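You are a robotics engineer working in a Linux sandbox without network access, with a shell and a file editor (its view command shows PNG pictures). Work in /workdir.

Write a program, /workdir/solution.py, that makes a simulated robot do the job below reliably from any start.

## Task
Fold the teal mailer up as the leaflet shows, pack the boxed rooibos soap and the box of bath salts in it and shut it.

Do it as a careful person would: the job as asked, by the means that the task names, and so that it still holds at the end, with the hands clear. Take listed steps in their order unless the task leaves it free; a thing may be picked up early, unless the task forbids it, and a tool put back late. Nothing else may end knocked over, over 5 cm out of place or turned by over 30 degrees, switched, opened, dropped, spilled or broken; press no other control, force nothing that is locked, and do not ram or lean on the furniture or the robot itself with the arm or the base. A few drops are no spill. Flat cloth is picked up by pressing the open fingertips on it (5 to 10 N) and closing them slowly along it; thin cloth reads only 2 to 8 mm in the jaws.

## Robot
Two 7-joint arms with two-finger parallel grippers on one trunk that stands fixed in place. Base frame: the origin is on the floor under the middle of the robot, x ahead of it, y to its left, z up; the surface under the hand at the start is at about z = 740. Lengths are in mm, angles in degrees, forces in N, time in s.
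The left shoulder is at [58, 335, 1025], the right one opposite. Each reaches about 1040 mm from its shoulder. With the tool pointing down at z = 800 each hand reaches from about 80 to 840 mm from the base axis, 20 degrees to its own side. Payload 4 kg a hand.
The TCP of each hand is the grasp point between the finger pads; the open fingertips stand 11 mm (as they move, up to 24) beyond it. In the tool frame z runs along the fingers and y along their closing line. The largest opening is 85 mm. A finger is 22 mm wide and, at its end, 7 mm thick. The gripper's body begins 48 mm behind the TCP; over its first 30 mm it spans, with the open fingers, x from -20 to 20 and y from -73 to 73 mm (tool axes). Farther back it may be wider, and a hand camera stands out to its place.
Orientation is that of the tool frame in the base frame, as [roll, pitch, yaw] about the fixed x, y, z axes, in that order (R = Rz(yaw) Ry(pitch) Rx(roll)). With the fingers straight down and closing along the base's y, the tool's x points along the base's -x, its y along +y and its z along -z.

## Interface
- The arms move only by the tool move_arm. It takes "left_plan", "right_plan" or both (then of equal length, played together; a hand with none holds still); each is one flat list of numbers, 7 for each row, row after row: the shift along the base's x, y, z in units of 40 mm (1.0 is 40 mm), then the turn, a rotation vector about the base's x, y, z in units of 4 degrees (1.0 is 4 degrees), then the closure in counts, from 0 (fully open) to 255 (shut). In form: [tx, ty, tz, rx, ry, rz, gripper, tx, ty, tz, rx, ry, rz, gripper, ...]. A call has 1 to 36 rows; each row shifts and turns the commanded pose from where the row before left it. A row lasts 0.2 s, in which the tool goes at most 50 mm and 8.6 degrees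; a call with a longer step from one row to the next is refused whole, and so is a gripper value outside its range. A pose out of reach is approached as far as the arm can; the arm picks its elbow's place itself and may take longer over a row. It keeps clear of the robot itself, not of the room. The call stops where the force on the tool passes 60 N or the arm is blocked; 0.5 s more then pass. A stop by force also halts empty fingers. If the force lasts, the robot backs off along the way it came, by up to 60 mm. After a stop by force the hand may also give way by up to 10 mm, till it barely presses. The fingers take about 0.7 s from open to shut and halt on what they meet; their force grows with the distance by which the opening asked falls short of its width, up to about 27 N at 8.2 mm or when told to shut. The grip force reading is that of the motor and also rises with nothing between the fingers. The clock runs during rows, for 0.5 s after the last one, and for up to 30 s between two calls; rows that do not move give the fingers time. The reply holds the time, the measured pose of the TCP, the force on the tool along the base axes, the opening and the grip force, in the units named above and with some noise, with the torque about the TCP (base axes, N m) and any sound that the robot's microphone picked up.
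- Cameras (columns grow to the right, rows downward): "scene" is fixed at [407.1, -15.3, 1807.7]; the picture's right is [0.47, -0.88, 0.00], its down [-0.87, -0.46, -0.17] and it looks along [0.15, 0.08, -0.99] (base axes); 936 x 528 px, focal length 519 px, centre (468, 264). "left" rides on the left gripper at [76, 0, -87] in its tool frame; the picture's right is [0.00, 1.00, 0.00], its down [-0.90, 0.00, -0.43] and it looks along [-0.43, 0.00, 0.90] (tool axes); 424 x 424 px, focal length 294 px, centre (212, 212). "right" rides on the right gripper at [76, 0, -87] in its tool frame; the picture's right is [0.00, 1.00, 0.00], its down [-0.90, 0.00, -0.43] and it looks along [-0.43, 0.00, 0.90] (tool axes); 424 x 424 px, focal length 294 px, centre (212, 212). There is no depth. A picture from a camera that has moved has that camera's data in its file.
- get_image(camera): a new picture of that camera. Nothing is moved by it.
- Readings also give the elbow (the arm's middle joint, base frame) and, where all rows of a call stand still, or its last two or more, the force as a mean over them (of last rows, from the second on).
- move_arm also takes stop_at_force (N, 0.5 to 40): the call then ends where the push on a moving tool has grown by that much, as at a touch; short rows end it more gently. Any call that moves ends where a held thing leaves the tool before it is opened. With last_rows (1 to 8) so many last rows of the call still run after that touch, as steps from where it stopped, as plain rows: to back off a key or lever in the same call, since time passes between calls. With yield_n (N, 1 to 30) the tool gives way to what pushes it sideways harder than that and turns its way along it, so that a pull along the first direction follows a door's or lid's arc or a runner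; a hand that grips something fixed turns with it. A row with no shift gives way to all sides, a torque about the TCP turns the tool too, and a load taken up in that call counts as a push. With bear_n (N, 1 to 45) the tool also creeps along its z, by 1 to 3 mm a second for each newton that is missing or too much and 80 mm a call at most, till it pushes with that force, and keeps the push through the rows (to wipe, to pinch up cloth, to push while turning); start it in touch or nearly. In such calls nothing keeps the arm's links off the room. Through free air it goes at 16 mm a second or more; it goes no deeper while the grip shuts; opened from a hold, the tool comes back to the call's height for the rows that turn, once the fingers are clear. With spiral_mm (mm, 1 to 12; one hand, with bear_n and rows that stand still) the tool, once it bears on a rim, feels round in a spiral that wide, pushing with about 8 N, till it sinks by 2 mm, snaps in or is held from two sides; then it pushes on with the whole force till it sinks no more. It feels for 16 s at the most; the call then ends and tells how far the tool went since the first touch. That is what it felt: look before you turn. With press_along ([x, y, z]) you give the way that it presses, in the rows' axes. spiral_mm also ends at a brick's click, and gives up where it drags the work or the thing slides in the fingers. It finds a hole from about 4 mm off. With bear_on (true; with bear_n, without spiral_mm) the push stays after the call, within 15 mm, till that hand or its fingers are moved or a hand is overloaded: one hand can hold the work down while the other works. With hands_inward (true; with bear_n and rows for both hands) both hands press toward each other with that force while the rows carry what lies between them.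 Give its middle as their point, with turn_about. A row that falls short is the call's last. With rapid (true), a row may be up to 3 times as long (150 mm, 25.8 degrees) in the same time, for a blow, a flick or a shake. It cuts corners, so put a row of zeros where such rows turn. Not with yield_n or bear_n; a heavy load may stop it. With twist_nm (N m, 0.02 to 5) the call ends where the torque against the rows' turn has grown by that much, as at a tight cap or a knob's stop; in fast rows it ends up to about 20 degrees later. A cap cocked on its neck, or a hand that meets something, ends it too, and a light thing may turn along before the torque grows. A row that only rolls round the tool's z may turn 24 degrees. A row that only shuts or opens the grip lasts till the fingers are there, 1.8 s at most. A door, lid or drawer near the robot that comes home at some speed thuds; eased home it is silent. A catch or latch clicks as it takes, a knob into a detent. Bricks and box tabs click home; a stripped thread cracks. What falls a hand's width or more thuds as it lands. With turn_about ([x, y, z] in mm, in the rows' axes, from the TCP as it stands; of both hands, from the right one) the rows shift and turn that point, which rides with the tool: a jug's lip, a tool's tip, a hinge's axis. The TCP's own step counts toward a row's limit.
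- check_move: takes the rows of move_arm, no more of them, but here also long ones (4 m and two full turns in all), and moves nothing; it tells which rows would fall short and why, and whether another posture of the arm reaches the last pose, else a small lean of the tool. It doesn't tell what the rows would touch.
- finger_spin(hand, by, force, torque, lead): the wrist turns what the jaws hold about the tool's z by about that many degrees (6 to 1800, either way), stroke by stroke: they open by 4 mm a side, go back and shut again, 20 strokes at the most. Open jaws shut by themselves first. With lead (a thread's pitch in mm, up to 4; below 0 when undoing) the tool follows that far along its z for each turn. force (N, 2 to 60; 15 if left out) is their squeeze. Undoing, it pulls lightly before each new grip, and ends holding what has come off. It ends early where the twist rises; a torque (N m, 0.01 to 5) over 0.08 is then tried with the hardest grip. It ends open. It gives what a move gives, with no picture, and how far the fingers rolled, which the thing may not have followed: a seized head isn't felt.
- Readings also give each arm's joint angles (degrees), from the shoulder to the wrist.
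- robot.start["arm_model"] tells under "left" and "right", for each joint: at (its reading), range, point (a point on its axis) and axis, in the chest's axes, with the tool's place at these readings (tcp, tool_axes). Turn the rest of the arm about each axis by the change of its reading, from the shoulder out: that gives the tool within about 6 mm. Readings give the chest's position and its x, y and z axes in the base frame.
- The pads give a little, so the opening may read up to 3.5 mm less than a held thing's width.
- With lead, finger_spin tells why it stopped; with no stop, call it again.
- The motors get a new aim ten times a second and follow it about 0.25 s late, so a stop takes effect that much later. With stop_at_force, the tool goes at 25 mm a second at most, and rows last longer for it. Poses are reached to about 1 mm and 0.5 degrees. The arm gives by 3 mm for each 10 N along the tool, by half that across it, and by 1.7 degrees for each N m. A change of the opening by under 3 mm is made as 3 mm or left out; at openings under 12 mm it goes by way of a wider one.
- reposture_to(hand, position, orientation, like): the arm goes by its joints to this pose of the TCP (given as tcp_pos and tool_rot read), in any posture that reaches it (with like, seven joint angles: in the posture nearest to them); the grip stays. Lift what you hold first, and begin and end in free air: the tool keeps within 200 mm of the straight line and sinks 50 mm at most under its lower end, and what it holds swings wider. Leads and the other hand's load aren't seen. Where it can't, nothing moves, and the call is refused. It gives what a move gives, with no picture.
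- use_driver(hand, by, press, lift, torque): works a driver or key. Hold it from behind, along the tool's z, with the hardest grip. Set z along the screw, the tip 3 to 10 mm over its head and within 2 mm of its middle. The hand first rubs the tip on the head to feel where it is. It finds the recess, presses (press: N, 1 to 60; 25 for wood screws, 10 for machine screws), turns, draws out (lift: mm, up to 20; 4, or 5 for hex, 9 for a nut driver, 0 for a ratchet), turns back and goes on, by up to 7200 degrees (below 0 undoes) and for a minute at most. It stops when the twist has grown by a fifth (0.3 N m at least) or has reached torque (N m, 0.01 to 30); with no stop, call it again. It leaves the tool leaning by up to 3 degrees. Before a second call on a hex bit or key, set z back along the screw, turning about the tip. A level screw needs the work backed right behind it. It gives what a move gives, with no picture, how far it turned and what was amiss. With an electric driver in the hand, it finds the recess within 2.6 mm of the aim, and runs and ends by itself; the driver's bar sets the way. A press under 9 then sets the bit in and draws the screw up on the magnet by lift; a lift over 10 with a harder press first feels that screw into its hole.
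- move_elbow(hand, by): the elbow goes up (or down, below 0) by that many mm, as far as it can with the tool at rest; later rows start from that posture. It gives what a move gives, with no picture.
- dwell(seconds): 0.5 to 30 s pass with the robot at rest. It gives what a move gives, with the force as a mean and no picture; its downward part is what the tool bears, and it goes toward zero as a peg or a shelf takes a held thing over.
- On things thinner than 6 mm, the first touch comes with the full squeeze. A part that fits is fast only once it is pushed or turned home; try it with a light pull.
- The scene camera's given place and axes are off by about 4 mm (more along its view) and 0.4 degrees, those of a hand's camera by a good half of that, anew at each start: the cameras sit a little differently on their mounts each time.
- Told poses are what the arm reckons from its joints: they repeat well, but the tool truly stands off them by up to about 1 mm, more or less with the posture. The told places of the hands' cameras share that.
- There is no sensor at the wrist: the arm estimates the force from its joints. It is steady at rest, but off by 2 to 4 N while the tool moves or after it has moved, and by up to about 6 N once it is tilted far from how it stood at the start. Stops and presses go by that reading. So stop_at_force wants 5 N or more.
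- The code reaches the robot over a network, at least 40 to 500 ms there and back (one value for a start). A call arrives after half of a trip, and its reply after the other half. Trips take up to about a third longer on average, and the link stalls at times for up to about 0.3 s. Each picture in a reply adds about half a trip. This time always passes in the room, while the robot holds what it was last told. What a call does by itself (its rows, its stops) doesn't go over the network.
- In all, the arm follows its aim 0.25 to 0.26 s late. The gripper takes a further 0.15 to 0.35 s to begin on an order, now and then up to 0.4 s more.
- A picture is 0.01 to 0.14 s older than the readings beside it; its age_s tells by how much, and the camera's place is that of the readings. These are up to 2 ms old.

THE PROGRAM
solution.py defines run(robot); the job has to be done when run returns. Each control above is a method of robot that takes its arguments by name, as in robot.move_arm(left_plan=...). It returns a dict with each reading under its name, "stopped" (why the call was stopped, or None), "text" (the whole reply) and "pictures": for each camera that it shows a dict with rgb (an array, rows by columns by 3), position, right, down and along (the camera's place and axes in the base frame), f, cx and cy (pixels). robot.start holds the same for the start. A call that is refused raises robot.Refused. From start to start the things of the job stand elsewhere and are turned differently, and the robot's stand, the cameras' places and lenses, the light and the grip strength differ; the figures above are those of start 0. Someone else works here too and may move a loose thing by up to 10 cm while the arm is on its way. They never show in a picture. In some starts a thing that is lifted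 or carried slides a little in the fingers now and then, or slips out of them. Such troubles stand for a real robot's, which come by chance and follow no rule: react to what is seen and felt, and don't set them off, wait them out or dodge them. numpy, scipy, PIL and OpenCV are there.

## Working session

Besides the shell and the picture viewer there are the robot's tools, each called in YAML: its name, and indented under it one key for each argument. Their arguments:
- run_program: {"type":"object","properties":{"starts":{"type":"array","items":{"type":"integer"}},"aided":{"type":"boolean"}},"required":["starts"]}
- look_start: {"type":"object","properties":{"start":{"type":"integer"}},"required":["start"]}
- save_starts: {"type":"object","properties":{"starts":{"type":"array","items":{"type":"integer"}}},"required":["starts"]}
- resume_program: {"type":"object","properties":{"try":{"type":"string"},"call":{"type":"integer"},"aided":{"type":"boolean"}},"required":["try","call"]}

Start 0 reads:
time_s: 0.0
left_tcp_pos: [526.1, 288.9, 991.4]
left_tool_rot: [-180.0, 0.1, 180.0]
left_contact_force: [0.0, 0.0, 0.0]
left_ft_torque: [0.0, 0.0, 0.0]
left_opening: 85.1
left_finger_force: 0.0
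left_joint angles: [-27.1, 34.0, -53.8, 84.6, 27.8, 75.4, 150.9]
left_elbow: [262.1, 442.3, 1376.9]
right_tcp_pos: [515.7, -170.2, 983.1]
right_tool_rot: [-180.0, 0.0, 180.0]
right_contact_force: [0.0, 0.0, 0.0]
right_ft_torque: [0.0, 0.0, 0.0]
right_opening: 85.1
right_finger_force: 0.1
right_joint angles: [-7.2, 33.4, -44.5, 82.5, 23.7, 73.7, 140.9]
right_elbow: [285.1, -366.1, 1377.9]
chest position: [0.1, 0.2, 1024.8]
chest axes: [[1.0, -0.0004, 0.0], [0.0004, 1.0, 0.0], [0.0, 0.0, 1.0]]
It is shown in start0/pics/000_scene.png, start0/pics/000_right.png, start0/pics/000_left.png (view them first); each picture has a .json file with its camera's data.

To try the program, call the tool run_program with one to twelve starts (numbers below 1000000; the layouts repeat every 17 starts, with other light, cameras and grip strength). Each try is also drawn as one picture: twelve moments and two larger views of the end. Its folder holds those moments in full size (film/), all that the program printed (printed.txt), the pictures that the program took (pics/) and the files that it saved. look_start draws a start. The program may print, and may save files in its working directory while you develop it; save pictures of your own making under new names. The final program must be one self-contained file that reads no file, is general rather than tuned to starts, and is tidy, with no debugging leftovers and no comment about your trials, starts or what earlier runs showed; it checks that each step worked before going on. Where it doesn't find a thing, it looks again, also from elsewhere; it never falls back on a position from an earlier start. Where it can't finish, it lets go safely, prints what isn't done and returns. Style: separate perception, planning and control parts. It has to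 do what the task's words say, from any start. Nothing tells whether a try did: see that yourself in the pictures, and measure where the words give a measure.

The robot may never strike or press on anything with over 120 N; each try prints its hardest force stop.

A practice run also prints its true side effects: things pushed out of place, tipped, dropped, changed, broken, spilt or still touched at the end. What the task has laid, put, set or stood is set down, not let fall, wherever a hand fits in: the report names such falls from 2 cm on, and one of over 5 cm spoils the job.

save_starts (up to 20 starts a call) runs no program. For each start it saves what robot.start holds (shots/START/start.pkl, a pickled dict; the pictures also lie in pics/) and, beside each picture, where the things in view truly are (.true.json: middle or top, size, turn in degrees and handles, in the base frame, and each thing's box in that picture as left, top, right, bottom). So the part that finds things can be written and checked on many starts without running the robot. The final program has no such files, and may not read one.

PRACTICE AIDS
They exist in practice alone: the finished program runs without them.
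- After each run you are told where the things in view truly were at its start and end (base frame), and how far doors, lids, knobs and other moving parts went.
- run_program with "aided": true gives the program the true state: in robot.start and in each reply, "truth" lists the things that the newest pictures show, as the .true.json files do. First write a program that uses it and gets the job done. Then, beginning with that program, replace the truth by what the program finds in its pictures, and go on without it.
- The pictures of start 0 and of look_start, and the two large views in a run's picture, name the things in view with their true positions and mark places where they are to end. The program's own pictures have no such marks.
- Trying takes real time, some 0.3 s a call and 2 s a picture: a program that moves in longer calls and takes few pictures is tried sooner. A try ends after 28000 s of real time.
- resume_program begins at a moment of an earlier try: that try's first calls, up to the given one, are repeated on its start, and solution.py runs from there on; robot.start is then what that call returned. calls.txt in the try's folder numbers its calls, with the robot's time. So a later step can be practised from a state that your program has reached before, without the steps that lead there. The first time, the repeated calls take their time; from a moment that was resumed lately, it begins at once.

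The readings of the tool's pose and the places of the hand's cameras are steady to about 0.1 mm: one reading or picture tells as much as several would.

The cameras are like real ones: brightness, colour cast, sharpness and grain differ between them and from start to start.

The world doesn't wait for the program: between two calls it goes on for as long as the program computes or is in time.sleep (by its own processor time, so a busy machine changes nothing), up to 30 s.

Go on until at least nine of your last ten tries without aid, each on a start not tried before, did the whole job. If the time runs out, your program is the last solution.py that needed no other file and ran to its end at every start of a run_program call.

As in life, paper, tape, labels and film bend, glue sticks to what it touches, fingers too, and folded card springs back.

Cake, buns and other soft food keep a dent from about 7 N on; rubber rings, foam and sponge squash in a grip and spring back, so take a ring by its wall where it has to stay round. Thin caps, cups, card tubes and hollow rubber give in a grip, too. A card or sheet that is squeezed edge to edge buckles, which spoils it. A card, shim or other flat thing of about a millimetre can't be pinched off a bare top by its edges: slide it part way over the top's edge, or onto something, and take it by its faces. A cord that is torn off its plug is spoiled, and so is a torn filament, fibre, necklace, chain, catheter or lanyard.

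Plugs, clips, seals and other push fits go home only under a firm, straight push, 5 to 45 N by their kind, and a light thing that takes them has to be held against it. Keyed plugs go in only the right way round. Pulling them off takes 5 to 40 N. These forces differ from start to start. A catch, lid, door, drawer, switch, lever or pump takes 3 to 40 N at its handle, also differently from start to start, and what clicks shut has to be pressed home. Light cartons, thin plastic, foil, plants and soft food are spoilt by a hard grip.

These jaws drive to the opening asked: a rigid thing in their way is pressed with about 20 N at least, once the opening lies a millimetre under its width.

```bash
cd /workdir; ls -laR . | head -50; cat start0/pics/*.json; nproc; free -g; python3 -V; pip list 2>/dev/null
```

```text
.:
total 16
drwxr-xr-x  4 agent agent 4096 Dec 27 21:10 .
drwxr-xr-x 22 root  root  4096 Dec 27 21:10 ..
drwxr-xr-x  2 agent agent 4096 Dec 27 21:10 pics
drwxr-xr-x  3 agent agent 4096 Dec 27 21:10 start0

./pics:
total 8
drwxr-xr-x 2 agent agent 4096 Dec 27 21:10 .
drwxr-xr-x 4 agent agent 4096 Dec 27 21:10 ..

./start0:
total 12
drwxr-xr-x 3 agent agent 4096 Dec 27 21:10 .
drwxr-xr-x 4 agent agent 4096 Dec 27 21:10 ..
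drwxr-xr-x 2 agent agent 4096 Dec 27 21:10 pics

./start0/pics:
total 1352
drwxr-xr-x 2 agent agent   4096 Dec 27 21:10 .
drwxr-xr-x 3 agent agent   4096 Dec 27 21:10 ..
-rw-r--r-- 1 agent agent    192 Jan  1  1970 000_left.json
-rw-r--r-- 1 agent agent 286328 Jan  1  1970 000_left.png
-rw-r--r-- 1 agent agent    191 Jan  1  1970 000_right.json
-rw-r--r-- 1 agent agent 246495 Jan  1  1970 000_right.png
-rw-r--r-- 1 agent agent    195 Jan  1  1970 000_scene.json
-rw-r--r-- 1 agent agent 826708 Jan  1  1970 000_scene.png
{"position": [449.9, 287.9, 1078.1], "right": [-0.0004, 1.0, 0.001], "down": [0.9024, -0.0001, 0.4308], "along": [0.4308, 0.001, -0.9024], "f": 293.5, "cx": 212.0, "cy": 212.0, "age_s": 0.022}{"position": [440.8, -170.6, 1069.6], "right": [0.0008, 1.0, 0.0007], "down": [0.903, -0.001, 0.4295], "along": [0.4295, 0.0003, -0.903], "f": 293.5, "cx": 212.0, "cy": 212.0, "age_s": 0.032}{"position": [407.1, -15.3, 1807.7], "right": [0.4714, -0.8819, 0.0], "down": [-0.869, -0.4645, -0.1704], "along": [0.1503, 0.0803, -0.9854], "f": 519.1, "cx": 468.0, "cy": 264.0, "age_s": 0.043}2
               total        used        free      shared  buff/cache   available
Mem:               3           0           3           0           0           3
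Swap:              0           0           0
Python 3.13.15
```

View /workdir/start0/pics/000_scene.png

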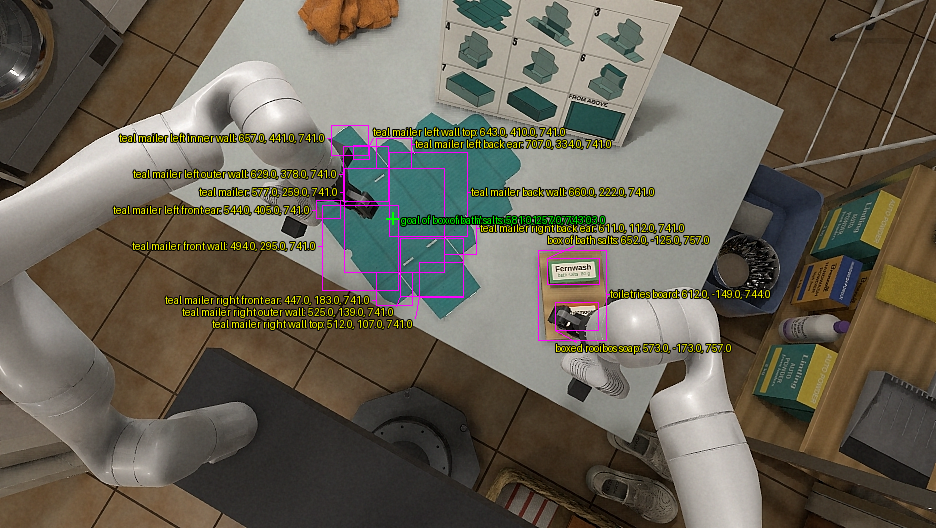

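View /workdir/start0/pics/000_right.png

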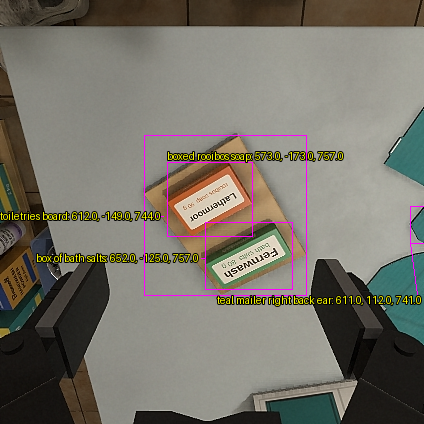

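View /workdir/start0/pics/000_left.png

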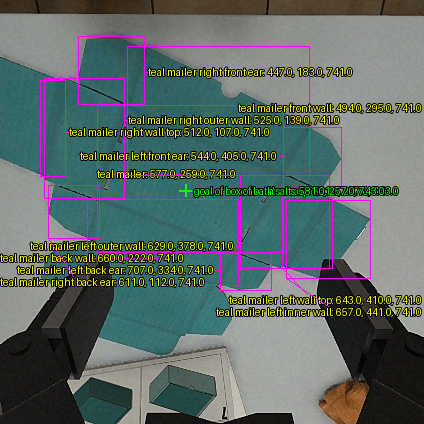

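save_starts:
  starts: [0,1,2,3,4,5,6,7,8,9,10,11,12,13,14,15,16]

```text
shots/0: start.pkl, pics/000_scene.true.json, pics/000_right.true.json, pics/000_left.true.json
shots/1: start.pkl, pics/000_scene.true.json, pics/000_right.true.json, pics/000_left.true.json
shots/2: start.pkl, pics/000_scene.true.json, pics/000_right.true.json, pics/000_left.true.json
shots/3: start.pkl, pics/000_scene.true.json, pics/000_right.true.json, pics/000_left.true.json
shots/4: start.pkl, pics/000_scene.true.json, pics/000_right.true.json, pics/000_left.true.json
shots/5: start.pkl, pics/000_scene.true.json, pics/000_right.true.json, pics/000_left.true.json
shots/6: start.pkl, pics/000_scene.true.json, pics/000_right.true.json, pics/000_left.true.json
shots/7: start.pkl, pics/000_scene.true.json, pics/000_right.true.json, pics/000_left.true.json
shots/8: start.pkl, pics/000_scene.true.json, pics/000_right.true.json, pics/000_left.true.json
shots/9: start.pkl, pics/000_scene.true.json, pics/000_right.true.json, pics/000_left.true.json
shots/10: start.pkl, pics/000_scene.true.json, pics/000_right.true.json, pics/000_left.true.json
shots/11: start.pkl, pics/000_scene.true.json, pics/000_right.true.json, pics/000_left.true.json
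shots/12: start.pkl, pics/000_scene.true.json, pics/000_right.true.json, pics/000_left.true.json
shots/13: start.pkl, pics/000_scene.true.json, pics/000_right.true.json, pics/000_left.true.json
shots/14: start.pkl, pics/000_scene.true.json, pics/000_right.true.json, pics/000_left.true.json
shots/15: start.pkl, pics/000_scene.true.json, pics/000_right.true.json, pics/000_left.true.json
shots/16: start.pkl, pics/000_scene.true.json, pics/000_right.true.json, pics/000_left.true.json
```

```bash
cd /workdir; python3 -c "
import numpy, scipy, cv2, PIL
print(numpy.__version__, scipy.__version__, cv2.__version__, PIL.__version__)
try:
    import matplotlib; print(matplotlib.__version__)
except Exception as e: print(e)
"; ls -R shots | head -30
```

```text
2.3.5 1.16.1 4.12.0 12.3.0
No module named 'matplotlib'
shots:
0
1
10
11
12
13
14
15
16
2
3
4
5
6
7
8
9

shots/0:
pics
start.pkl

shots/0/pics:
000_left.json
000_left.png
000_left.true.json
000_right.json
000_right.png
000_right.true.json
```

```bash
cd /workdir; cat shots/0/pics/000_scene.true.json; echo; python3 -c "
import pickle
s=pickle.load(open('shots/0/start.pkl','rb'))
for k,v in s.items():
    if k=='pictures':
        for c,p in v.items(): print(c,{a:(b if a!='rgb' else b.shape) for a,b in p.items()})
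    else: print(k,repr(v))
"
```

```text
{"time_s": 0.0, "things": [{"name": "teal mailer", "centre": [577.0, 259.0, 741.0], "size": [196.0, 118.0, 3.0], "yaw": -113.0, "tilt": 0, "foot_top_z": [740.0, 743.0], "box": [344, 168, 444, 272]}, {"name": "boxed rooibos soap", "centre": [573.0, -173.0, 757.0], "size": [82.0, 52.0, 19.0], "yaw": -58.0, "tilt": 0, "foot_top_z": [748.0, 767.0], "box": [555, 302, 598, 330]}, {"name": "teal mailer inside", "top": [581.0, 257.0, 743.0], "size": [152.0, 91.0], "yaw": -113.0}, {"name": "box of bath salts", "centre": [652.0, -125.0, 757.0], "size": [100.0, 46.0, 18.0], "yaw": -58.0, "tilt": 0, "foot_top_z": [748.0, 766.0], "box": [547, 258, 599, 284]}, {"name": "teal mailer front wall", "centre": [494.0, 295.0, 741.0], "moves": "turns", "axis": [0.4, 0.92, 0.0], "pivot": [523.0, 282.0, 741.0], "now": 0.0, "shut_open": [90.0, 0.0], "box": [322, 205, 398, 290]}, {"name": "toiletries board", "centre": [612.0, -149.0, 744.0], "size": [130.0, 180.0, 8.0], "yaw": -58.0, "tilt": 0, "foot_top_z": [740.0, 748.0], "box": [538, 250, 606, 340]}, {"name": "teal mailer left front ear", "centre": [544.0, 405.0, 741.0], "handles": [[556.0, 423.0, 741.0]], "moves": "turns", "axis": [0.92, -0.4, 0.0], "pivot": [531.0, 382.0, 741.0], "now": -0.0, "shut_open": [90.0, 0.0], "box": [316, 200, 340, 218]}, {"name": "teal mailer right front ear", "centre": [447.0, 183.0, 741.0], "handles": [[443.0, 162.0, 741.0]], "moves": "turns", "axis": [-0.92, 0.4, 0.0], "pivot": [456.0, 208.0, 741.0], "now": -0.0, "shut_open": [90.0, 0.0], "box": [376, 272, 412, 305]}, {"name": "teal mailer left outer wall", "centre": [629.0, 378.0, 741.0], "moves": "turns", "axis": [0.92, -0.4, 0.0], "pivot": [616.0, 349.0, 741.0], "now": -0.0, "shut_open": [90.0, 0.0], "box": [343, 146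, 388, 201]}, {"name": "teal mailer right outer wall", "centre": [525.0, 139.0, 741.0], "moves": "turns", "axis": [-0.92, 0.4, 0.0], "pivot": [538.0, 168.0, 741.0], "now": -0.0, "shut_open": [90.0, 0.0], "box": [400, 238, 463, 296]}, {"name": "teal mailer back wall", "centre": [660.0, 222.0, 741.0], "moves": "turns", "axis": [-0.4, -0.92, 0.0], "pivot": [631.0, 235.0, 741.0], "now": -0.0, "shut_open": [90.0, 0.0], "box": [389, 152, 467, 236]}, {"name": "teal mailer left wall top", "centre": [643.0, 410.0, 741.0], "moves": "turns", "axis": [0.92, -0.4, 0.0], "pivot": [641.0, 407.0, 741.0], "now": 0.0, "shut_open": [90.0, 0.0], "box": [353, 145, 369, 159]}, {"name": "teal mailer right wall top", "centre": [512.0, 107.0, 741.0], "moves": "turns", "axis": [-0.92, 0.4, 0.0], "pivot": [513.0, 111.0, 741.0], "now": 0.0, "shut_open": [90.0, 0.0], "box": [419, 262, 463, 297]}, {"name": "teal mailer left back ear", "centre": [707.0, 334.0, 741.0], "handles": [[712.0, 355.0, 741.0]], "moves": "turns", "axis": [0.92, -0.4, 0.0], "pivot": [699.0, 309.0, 741.0], "now": 0.0, "shut_open": [90.0, 0.0], "box": [376, 138, 411, 168]}, {"name": "teal mailer right back ear", "centre": [611.0, 112.0, 741.0], "handles": [[599.0, 94.0, 741.0]], "moves": "turns", "axis": [-0.92, 0.4, 0.0], "pivot": [623.0, 135.0, 741.0], "now": 0.0, "shut_open": [90.0, 0.0], "box": [444, 219, 476, 254]}, {"name": "teal mailer left inner wall", "centre": [657.0, 441.0, 741.0], "handles": [[666.0, 463.0, 741.0]], "moves": "turns", "axis": [0.92, -0.4, 0.0], "pivot": [644.0, 413.0, 741.0], "now": 0.0, "shut_open": [90.0, 0.0], "box": [331, 125, 368, 155]}]}
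stopped None
text 'time_s: 0.0\nleft_tcp_pos: [526.1, 288.9, 991.4]\nleft_tool_rot: [-180.0, 0.1, 180.0]\nleft_contact_force: [0.0, 0.0, 0.0]\nleft_ft_torque: [0.0, 0.0, 0.0]\nleft_opening: 85.1\nleft_finger_force: 0.0\nleft_joint angles: [-27.1, 34.0, -53.8, 84.6, 27.8, 75.4, 150.9]\nleft_elbow: [262.1, 442.3, 1376.9]\nright_tcp_pos: [515.7, -170.2, 983.1]\nright_tool_rot: [-180.0, 0.0, 180.0]\nright_contact_force: [0.0, 0.0, 0.0]\nright_ft_torque: [0.0, 0.0, 0.0]\nright_opening: 85.1\nright_finger_force: 0.1\nright_joint angles: [-7.2, 33.4, -44.5, 82.5, 23.7, 73.7, 140.9]\nright_elbow: [285.1, -366.1, 1377.9]\nchest position: [0.1, 0.2, 1024.8]\nchest axes: [[1.0, -0.0004, 0.0], [0.0004, 1.0, 0.0], [0.0, 0.0, 1.0]]'
time_s 0.0
left_tcp_pos [526.1, 288.9, 991.4]
left_tool_rot [-180.0, 0.1, 180.0]
left_contact_force [0.0, 0.0, 0.0]
left_ft_torque [0.0, 0.0, 0.0]
left_opening 85.1
left_finger_force 0.0
left_joint angles [-27.1, 34.0, -53.8, 84.6, 27.8, 75.4, 150.9]
left_elbow [262.1, 442.3, 1376.9]
right_tcp_pos [515.7, -170.2, 983.1]
right_tool_rot [-180.0, 0.0, 180.0]
right_contact_force [0.0, 0.0, 0.0]
right_ft_torque [0.0, 0.0, 0.0]
right_opening 85.1
right_finger_force 0.1
right_joint angles [-7.2, 33.4, -44.5, 82.5, 23.7, 73.7, 140.9]
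right_elbow [285.1, -366.1, 1377.9]
chest position [0.1, 0.2, 1024.8]
chest axes [[1.0, -0.0004, 0.0], [0.0004, 1.0, 0.0], [0.0, 0.0, 1.0]]
scene {'position': array([ 407.1,  -15.3, 1807.7]), 'right': array([ 0.4714, -0.8819,  0.    ]), 'down': array([-0.869 , -0.4645, -0.1704]), 'along': array([ 0.1503,  0.0803, -0.9854]), 'f': 519.1, 'cx': 468.0, 'cy': 264.0, 'age_s': 0.043, 'rgb': (528, 936, 3)}
right {'position': array([ 440.8, -170.6, 1069.6]), 'right': array([8.e-04, 1.e+00, 7.e-04]), 'down': array([ 0.903 , -0.001 ,  0.4295]), 'along': array([ 4.295e-01,  3.000e-04, -9.030e-01]), 'f': 293.5, 'cx': 212.0, 'cy': 212.0, 'age_s': 0.032, 'rgb': (424, 424, 3)}
left {'position': array([ 449.9,  287.9, 1078.1]), 'right': array([-4.e-04,  1.e+00,  1.e-03]), 'down': array([ 9.024e-01, -1.000e-04,  4.308e-01]), 'along': array([ 0.4308,  0.001 , -0.9024]), 'f': 293.5, 'cx': 212.0, 'cy': 212.0, 'age_s': 0.022, 'rgb': (424, 424, 3)}
arm_model {'left': {'at': [-27.08, 33.95, -53.8, 84.61, 27.79, 75.43, 150.94], 'range': [[-175.0, 175.0], [-126.0, 126.0], [-175.0, 175.0], [2.0, 145.0], [-175.0, 175.0], [-117.0, 117.0], [-175.0, 175.0]], 'point': [[60.0, 330.0, -128.4], [57.6, 334.8, 0.0], [159.3, 394.0, 174.5], [261.8, 442.2, 351.9], [436.2, 339.0, 302.6], [525.8, 289.2, 276.1], [525.9, 289.0, 108.6]], 'axis': [[0.0, 0.0, -1.0], [-0.4553, 0.8903, 0.0], [0.4972, 0.2543, 0.8295], [0.3271, 0.8306, -0.4507], [0.8468, -0.4694, -0.2504], [0.485, 0.8745, 0.0008], [0.0014, 0.0002, -1.0]], 'slides': [False, False, False, False, False, False, False], 'tcp': [526.1, 289.1, -33.4], 'tool_axes': [[-1.0, -0.0008, -0.0014], [-0.0008, 1.0, 0.0002], [0.0014, 0.0002, -1.0]]}, 'right': {'at': [-7.23, 33.42, -44.45, 82.53, 23.69, 73.66, 140.86], 'range': [[-175.0, 175.0], [-126.0, 126.0], [-175.0, 175.0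], [2.0, 145.0], [-175.0, 175.0], [-117.0, 117.0], [-175.0, 175.0]], 'point': [[60.0, -330.0, -128.4], [59.3, -335.3, 0.0], [173.5, -356.2, 175.6], [285.3, -365.8, 353.6], [437.3, -234.7, 297.5], [516.1, -170.4, 267.7], [516.0, -170.2, 100.2]], 'axis': [[0.0, 0.0, 1.0], [0.1259, 0.992, 0.0], [-0.5464, 0.0693, -0.8346], [-0.49, 0.7817, 0.3857], [-0.7444, -0.6055, 0.2814], [-0.6309, 0.7758, 0.0003], [0.0001, -0.0002, 1.0]], 'slides': [False, False, False, False, False, False, False], 'tcp': [515.9, -170.2, -41.8], 'tool_axes': [[-1.0, 0.0003, 0.0001], [0.0003, 1.0, 0.0002], [-0.0001, 0.0002, -1.0]]}}
```

```bash
cd /workdir; mkdir -p tmp; python3 -c "
from PIL import Image
for g in range(0,17,6):
    W=Image.new('RGB',(936*2,528*3))
    for i in range(6):
        if g+i<17: W.paste(Image.open(f'shots/{g+i}/pics/000_scene.png'),((i%2)*936,(i//2)*528))
    W.save(f'tmp/m{g}.png')
"
```

```text
(no output)
```

View /workdir/tmp/m0.png

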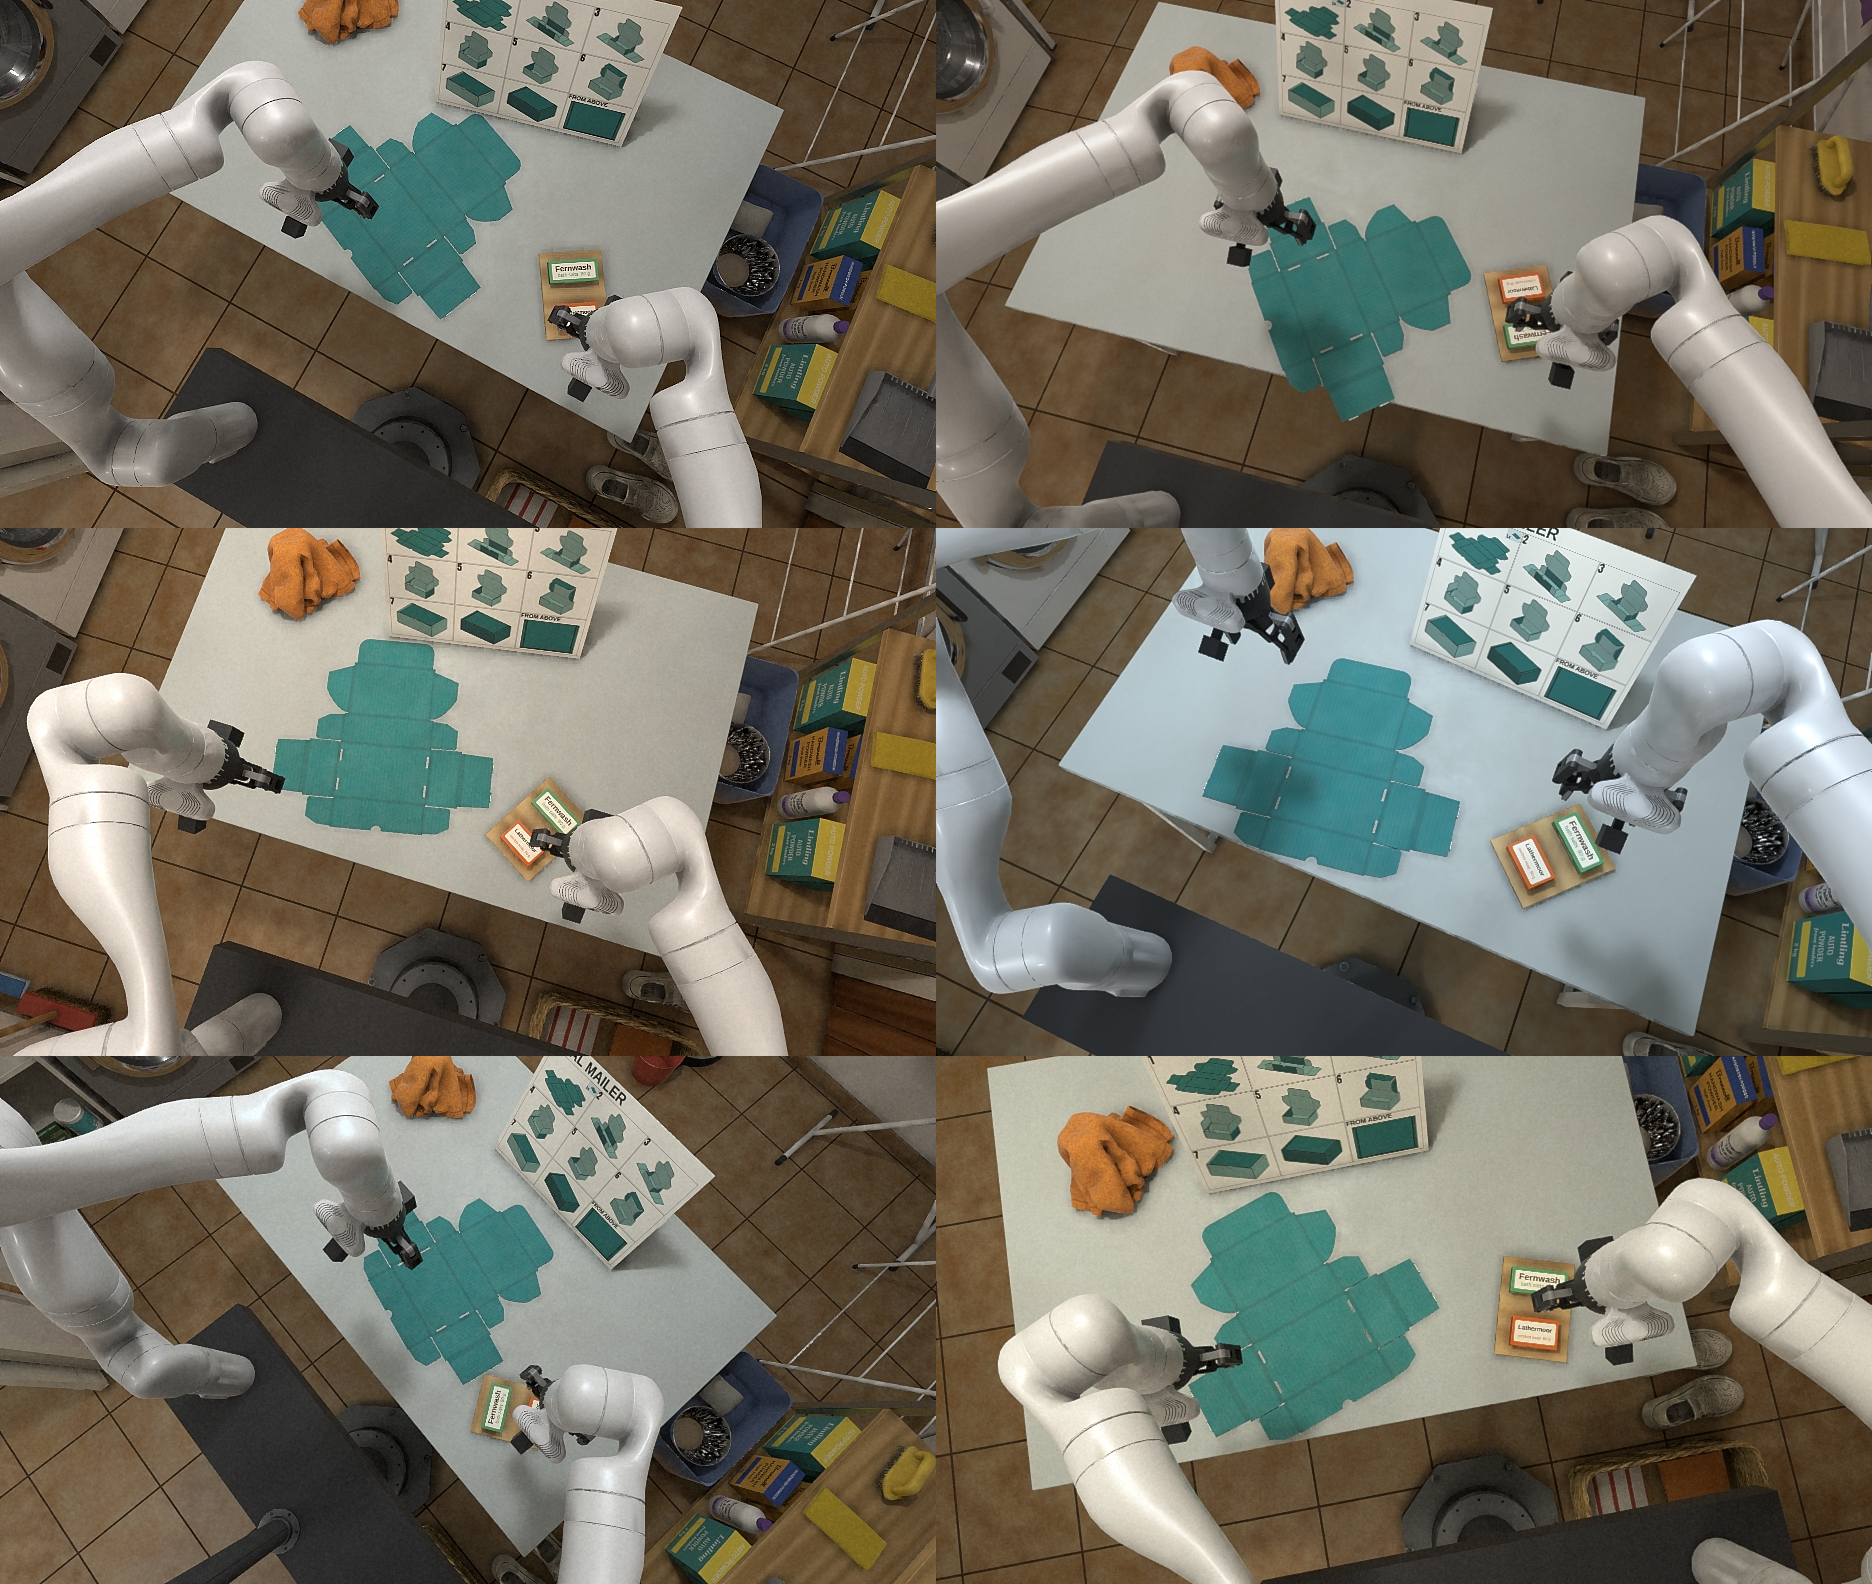

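View /workdir/tmp/m6.png

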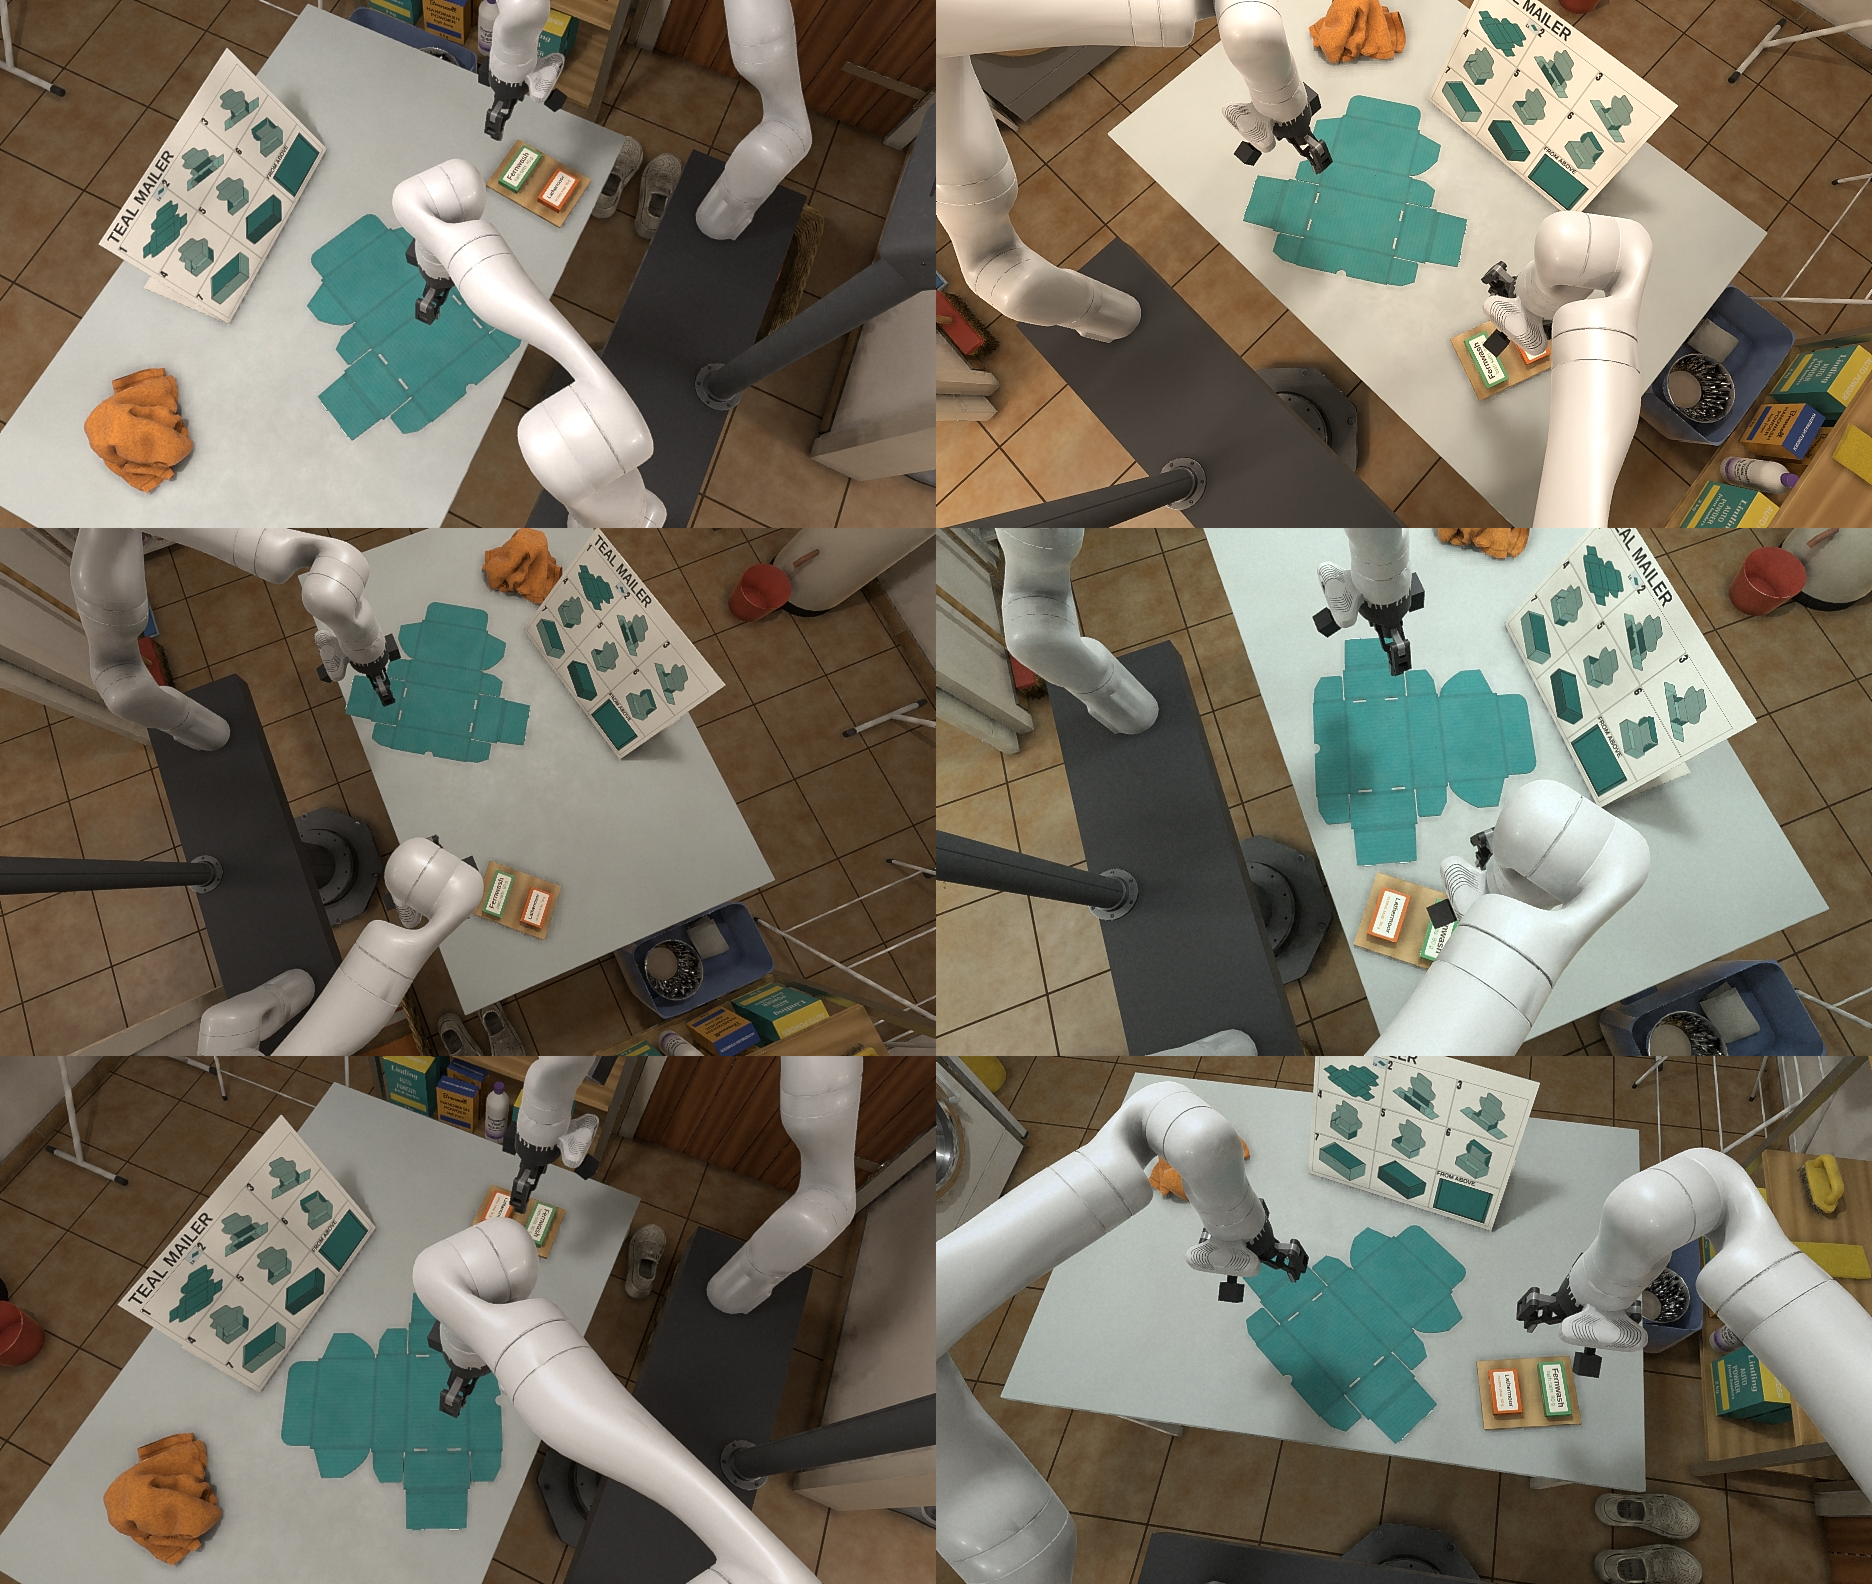

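```bash
cd /workdir; python3 -c "
import json,pickle
for i in range(17):
    T={}
    for c in ['scene','left','right']:
        for t in json.load(open(f'shots/{i}/pics/000_{c}.true.json'))['things']: T[t['name']]=t
    s=pickle.load(open(f'shots/{i}/start.pkl','rb'))
    print(i,*[(n[:9],T[n].get('centre'),T[n].get('yaw'),T[n].get('size')) for n in ['teal mailer','boxed rooibos soap','box of bath salts'] if n in T])
    if i==0 or 1: allT=globals().setdefault('A',set()); allT|=set(T)
print(sorted(A))
"
```

```text
0 ('teal mail', [577.0, 259.0, 741.0], -113.0, [196.0, 118.0, 3.0]) ('boxed roo', [573.0, -173.0, 757.0], -58.0, [82.0, 52.0, 19.0]) ('box of ba', [652.0, -125.0, 757.0], -58.0, [100.0, 46.0, 18.0])
1 ('teal mail', [508.0, 151.0, 741.0], -143.0, [196.0, 118.0, 3.0]) ('boxed roo', [623.0, -222.0, 757.0], 112.0, [82.0, 52.0, 19.0]) ('box of ba', [537.0, -256.0, 757.0], 112.0, [100.0, 46.0, 18.0])
2 ('teal mail', [593.0, 250.0, 741.0], -78.0, [196.0, 118.0, 3.0]) ('boxed roo', [536.0, -72.0, 757.0], -121.0, [82.0, 52.0, 19.0]) ('box of ba', [615.0, -119.0, 757.0], -121.0, [100.0, 46.0, 18.0])
3 ('teal mail', [437.0, 169.0, 741.0], -82.0, [196.0, 118.0, 3.0]) ('boxed roo', [461.0, -201.0, 757.0], -135.0, [82.0, 52.0, 19.0]) ('box of ba', [526.0, -266.0, 757.0], -135.0, [100.0, 46.0, 18.0])
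4 ('teal mail', [530.0, 194.0, 741.0], -100.0, [196.0, 118.0, 3.0]) ('boxed roo', [513.0, -184.0, 757.0], 35.0, [82.0, 52.0, 19.0]) ('box of ba', [461.0, -108.0, 757.0], 35.0, [100.0, 46.0, 18.0])
5 ('teal mail', [560.0, 291.0, 741.0], -70.0, [196.0, 118.0, 3.0]) ('boxed roo', [510.0, -98.0, 757.0], -107.0, [82.0, 52.0, 19.0]) ('box of ba', [598.0, -125.0, 757.0], -107.0, [100.0, 46.0, 18.0])
6 ('teal mail', [470.0, 162.0, 741.0], -113.0, [196.0, 118.0, 3.0]) ('boxed roo', [379.0, -235.0, 757.0], -96.0, [82.0, 52.0, 19.0]) ('box of ba', [470.0, -246.0, 757.0], -96.0, [100.0, 46.0, 18.0])
7 ('teal mail', [527.0, 126.0, 741.0], -60.0, [196.0, 118.0, 3.0]) ('boxed roo', [575.0, -298.0, 757.0], 67.0, [82.0, 52.0, 19.0]) ('box of ba', [490.0, -262.0, 757.0], 67.0, [100.0, 46.0, 18.0])
8 ('teal mail', [611.0, 171.0, 741.0], -33.0, [196.0, 118.0, 3.0]) ('boxed roo', [644.0, -369.0, 757.0], 48.0, [82.0, 52.0, 19.0]) ('box of ba', [576.0, -307.0, 757.0], 48.0, [100.0, 46.0, 18.0])
9 ('teal mail', [478.0, 96.0, 741.0], -107.0, [196.0, 118.0, 3.0]) ('boxed roo', [383.0, -211.0, 757.0], -129.0, [82.0, 52.0, 19.0]) ('box of ba', [455.0, -269.0, 757.0], -129.0, [100.0, 46.0, 18.0])
10 ('teal mail', [509.0, 133.0, 741.0], -64.0, [196.0, 118.0, 3.0]) ('boxed roo', [573.0, -301.0, 757.0], 93.0, [82.0, 52.0, 19.0]) ('box of ba', [482.0, -305.0, 757.0], 93.0, [100.0, 46.0, 18.0])
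11 ('teal mail', [554.0, 217.0, 741.0], -129.0, [196.0, 118.0, 3.0]) ('boxed roo', [490.0, -116.0, 757.0], -168.0, [82.0, 52.0, 19.0]) ('box of ba', [508.0, -206.0, 757.0], -168.0, [100.0, 46.0, 18.0])
12 ('teal mail', [477.0, 66.0, 741.0], -59.0, [196.0, 118.0, 3.0]) ('boxed roo', [552.0, -328.0, 757.0], -45.0, [82.0, 52.0, 19.0]) ('box of ba', [617.0, -263.0, 757.0], -45.0, [100.0, 46.0, 18.0])
13 ('teal mail', [504.0, 238.0, 741.0], -123.0, [196.0, 118.0, 3.0]) ('boxed roo', [488.0, -211.0, 757.0], 2.0, [82.0, 52.0, 19.0]) ('box of ba', [484.0, -119.0, 757.0], 2.0, [100.0, 46.0, 18.0])
14 ('teal mail', [593.0, 162.0, 741.0], -116.0, [196.0, 118.0, 3.0]) ('boxed roo', [484.0, -239.0, 757.0], -84.0, [82.0, 52.0, 19.0]) ('box of ba', [576.0, -229.0, 757.0], -84.0, [100.0, 46.0, 18.0])
15 ('teal mail', [412.0, 223.0, 741.0], -84.0, [196.0, 118.0, 3.0]) ('boxed roo', [459.0, -238.0, 757.0], -21.0, [82.0, 52.0, 19.0]) ('box of ba', [492.0, -152.0, 757.0], -21.0, [100.0, 46.0, 18.0])
16 ('teal mail', [587.0, 207.0, 741.0], -117.0, [196.0, 118.0, 3.0]) ('boxed roo', [707.0, -185.0, 757.0], 61.0, [82.0, 52.0, 19.0]) ('box of ba', [627.0, -141.0, 757.0], 61.0, [100.0, 46.0, 18.0])
['box of bath salts', 'boxed rooibos soap', 'teal mailer', 'teal mailer back wall', 'teal mailer front wall', 'teal mailer inside', 'teal mailer left back ear', 'teal mailer left front ear', 'teal mailer left inner wall', 'teal mailer left lid wing', 'teal mailer left outer wall', 'teal mailer left wall top', 'teal mailer lid', 'teal mailer right back ear', 'teal mailer right front ear', 'teal mailer right inner wall', 'teal mailer right lid wing', 'teal mailer right outer wall', 'teal mailer right wall top', 'teal mailer tuck flap', 'toiletries board']
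```

```bash
cd /workdir; cat > tmp/geo.py <<'E'
import json,pickle,numpy as np
from collections import defaultdict
D=defaultdict(lambda: defaultdict(list))
for i in range(17):
    T={}
    for c in ['scene','left','right']:
        for t in json.load(open(f'shots/{i}/pics/000_{c}.true.json'))['things']: T[t['name']]=t
    m=T['teal mailer'];a=np.radians(m['yaw']);c=np.array(m['centre']);c[2]=740
    R=np.array([[np.cos(a),-np.sin(a),0],[np.sin(a),np.cos(a),0],[0,0,1]])
    for n,t in T.items():
        if n.startswith('teal mailer '):
            for k in ['centre','pivot','top']:
                if k in t: D[n][k].append(R.T@(np.array(t[k])-c))
            if 'handles' in t: D[n]['handle'].append(R.T@(np.array(t['handles'][0])-c))
            if 'axis' in t: D[n]['axis'].append(R.T@np.array(t['axis']));D[n]['so'].append(t['shut_open']);D[n]['now'].append(t['now'])
for n in D:
    print(n,{k:np.round(np.mean(v,0),1).tolist() for k,v in D[n].items()},len(D[n]['now']))
E
python3 tmp/geo.py
cat > solution.py <<'E'
import numpy as np, pickle
from PIL import Image
from scipy.spatial.transform import Rotation as Rot
def run(robot):
    st=robot.start
    print([m for m in dir(robot) if not m.startswith('_')])
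    def go(hand,pos,R,r):
        p=np.array(r[hand+'_tcp_pos']);R0=Rot.from_euler('xyz',r[hand+'_tool_rot'],degrees=True)
        d=np.array(pos)-p;rv=np.degrees((R*R0.inv()).as_rotvec())
        n=int(max(np.linalg.norm(d)/35,np.linalg.norm(rv)/7))+1
        rows=list(np.r_[d/n/40,rv/n/4,0])*n
        return robot.move_arm(**{hand+'_plan':[float(x) for x in rows]})
    down=Rot.from_euler('xyz',[180,0,180],degrees=True)
    r=go('left',[600,150,1000],Rot.from_euler('y',-50,degrees=True)*down,st)
    print(r['text'],r['pictures'].keys())
    r=go('left',[720,100,980],Rot.from_euler('y',-45,degrees=True)*down,r)
    print(r['text'],r['pictures'].keys())
    r=robot.get_image(camera='left')
    print(r['text'],r.keys())
    r=go('left',[620,259,900],Rot.from_euler('y',25,degrees=True)*down,r)
    r=robot.get_image(camera='left')
    r=robot.get_image(camera='scene')
E
```

```text
teal mailer inside {'top': [0.0, 4.1, 3.0]} 0
teal mailer front wall {'centre': [-0.1, -90.3, 1.0], 'pivot': [-0.1, -59.0, 1.0], 'axis': [-1.0, 0.0, 0.0], 'so': [90.0, 0.0], 'now': 0.0} 16
teal mailer left front ear {'centre': [-121.2, -89.0, 1.0], 'pivot': [-94.9, -91.2, 1.0], 'handle': [-141.9, -85.2, 1.0], 'axis': [0.0, 1.0, 0.0], 'so': [90.0, 0.0], 'now': 0.0} 16
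teal mailer right front ear {'centre': [121.1, -89.4, 1.0], 'pivot': [94.8, -91.2, 1.0], 'handle': [141.8, -85.3, 1.0], 'axis': [-0.0, -1.0, 0.0], 'so': [90.0, 0.0], 'now': 0.0} 11
teal mailer left outer wall {'centre': [-129.9, 0.2, 1.0], 'pivot': [-98.1, 0.1, 1.0], 'axis': [0.0, 1.0, 0.0], 'so': [90.0, 0.0], 'now': 0.0} 17
teal mailer right outer wall {'centre': [130.1, 0.1, 1.0], 'pivot': [98.4, -0.0, 1.0], 'axis': [-0.0, -1.0, 0.0], 'so': [90.0, 0.0], 'now': 0.0} 14
teal mailer back wall {'centre': [0.2, 90.8, 1.0], 'pivot': [-0.1, 59.1, 1.0], 'axis': [1.0, -0.0, 0.0], 'so': [90.0, 0.0], 'now': 0.0} 17
teal mailer left wall top {'centre': [-164.7, 0.2, 1.0], 'pivot': [-161.3, 0.1, 1.0], 'axis': [0.0, 1.0, 0.0], 'so': [90.0, 0.0], 'now': 0.0} 16
teal mailer right wall top {'centre': [165.0, -0.3, 1.0], 'pivot': [161.3, -0.6, 1.0], 'axis': [-0.0, -1.0, 0.0], 'so': [90.0, 0.0], 'now': 0.0} 7
teal mailer left back ear {'centre': [-121.0, 89.4, 1.0], 'pivot': [-94.7, 91.4, 1.0], 'handle': [-141.8, 85.4, 1.0], 'axis': [0.0, 1.0, 0.0], 'so': [90.0, 0.0], 'now': 0.0} 16
teal mailer right back ear {'centre': [121.5, 88.8, 1.0], 'pivot': [95.1, 91.0, 1.0], 'handle': [142.3, 84.8, 1.0], 'axis': [-0.0, -1.0, 0.0], 'so': [90.0, 0.0], 'now': 0.0} 10
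teal mailer left inner wall {'centre': [-199.0, 0.3, 1.0], 'pivot': [-168.0, 0.2, 1.0], 'handle': [-222.3, 0.4, 1.0], 'axis': [-0.0, 1.0, 0.0], 'so': [90.0, 0.0], 'now': 0.0} 13
teal mailer right lid wing {'centre': [110.3, 180.4, 1.0], 'pivot': [87.0, 178.2, 1.0], 'handle': [132.8, 192.3, 1.0], 'axis': [0.0, -1.0, 0.0], 'so': [90.0, 0.0], 'now': 0.0} 4
teal mailer left lid wing {'centre': [-110.4, 179.9, 1.0], 'pivot': [-87.3, 177.6, 1.0], 'handle': [-133.3, 192.1, 1.0], 'axis': [-0.0, 1.0, 0.0], 'so': [90.0, 0.0], 'now': 0.0} 10
teal mailer right inner wall {'centre': [199.2, -0.4, 1.0], 'pivot': [168.1, -0.4, 1.0], 'handle': [222.5, -0.6, 1.0], 'axis': [-0.0, -1.0, 0.0], 'so': [90.0, 0.0], 'now': 0.0} 9
teal mailer lid {'centre': [-0.1, 179.6, 1.0], 'pivot': [0.2, 121.9, 1.0], 'axis': [1.0, 0.0, 0.0], 'so': [90.0, 0.0], 'now': 0.0} 9
teal mailer tuck flap {'centre': [-0.2, 264.9, 1.0], 'pivot': [0.1, 236.6, 1.0], 'handle': [-0.2, 284.9, 1.0], 'axis': [1.0, 0.0, 0.0], 'so': [90.0, 0.0], 'now': 0.0} 2
```

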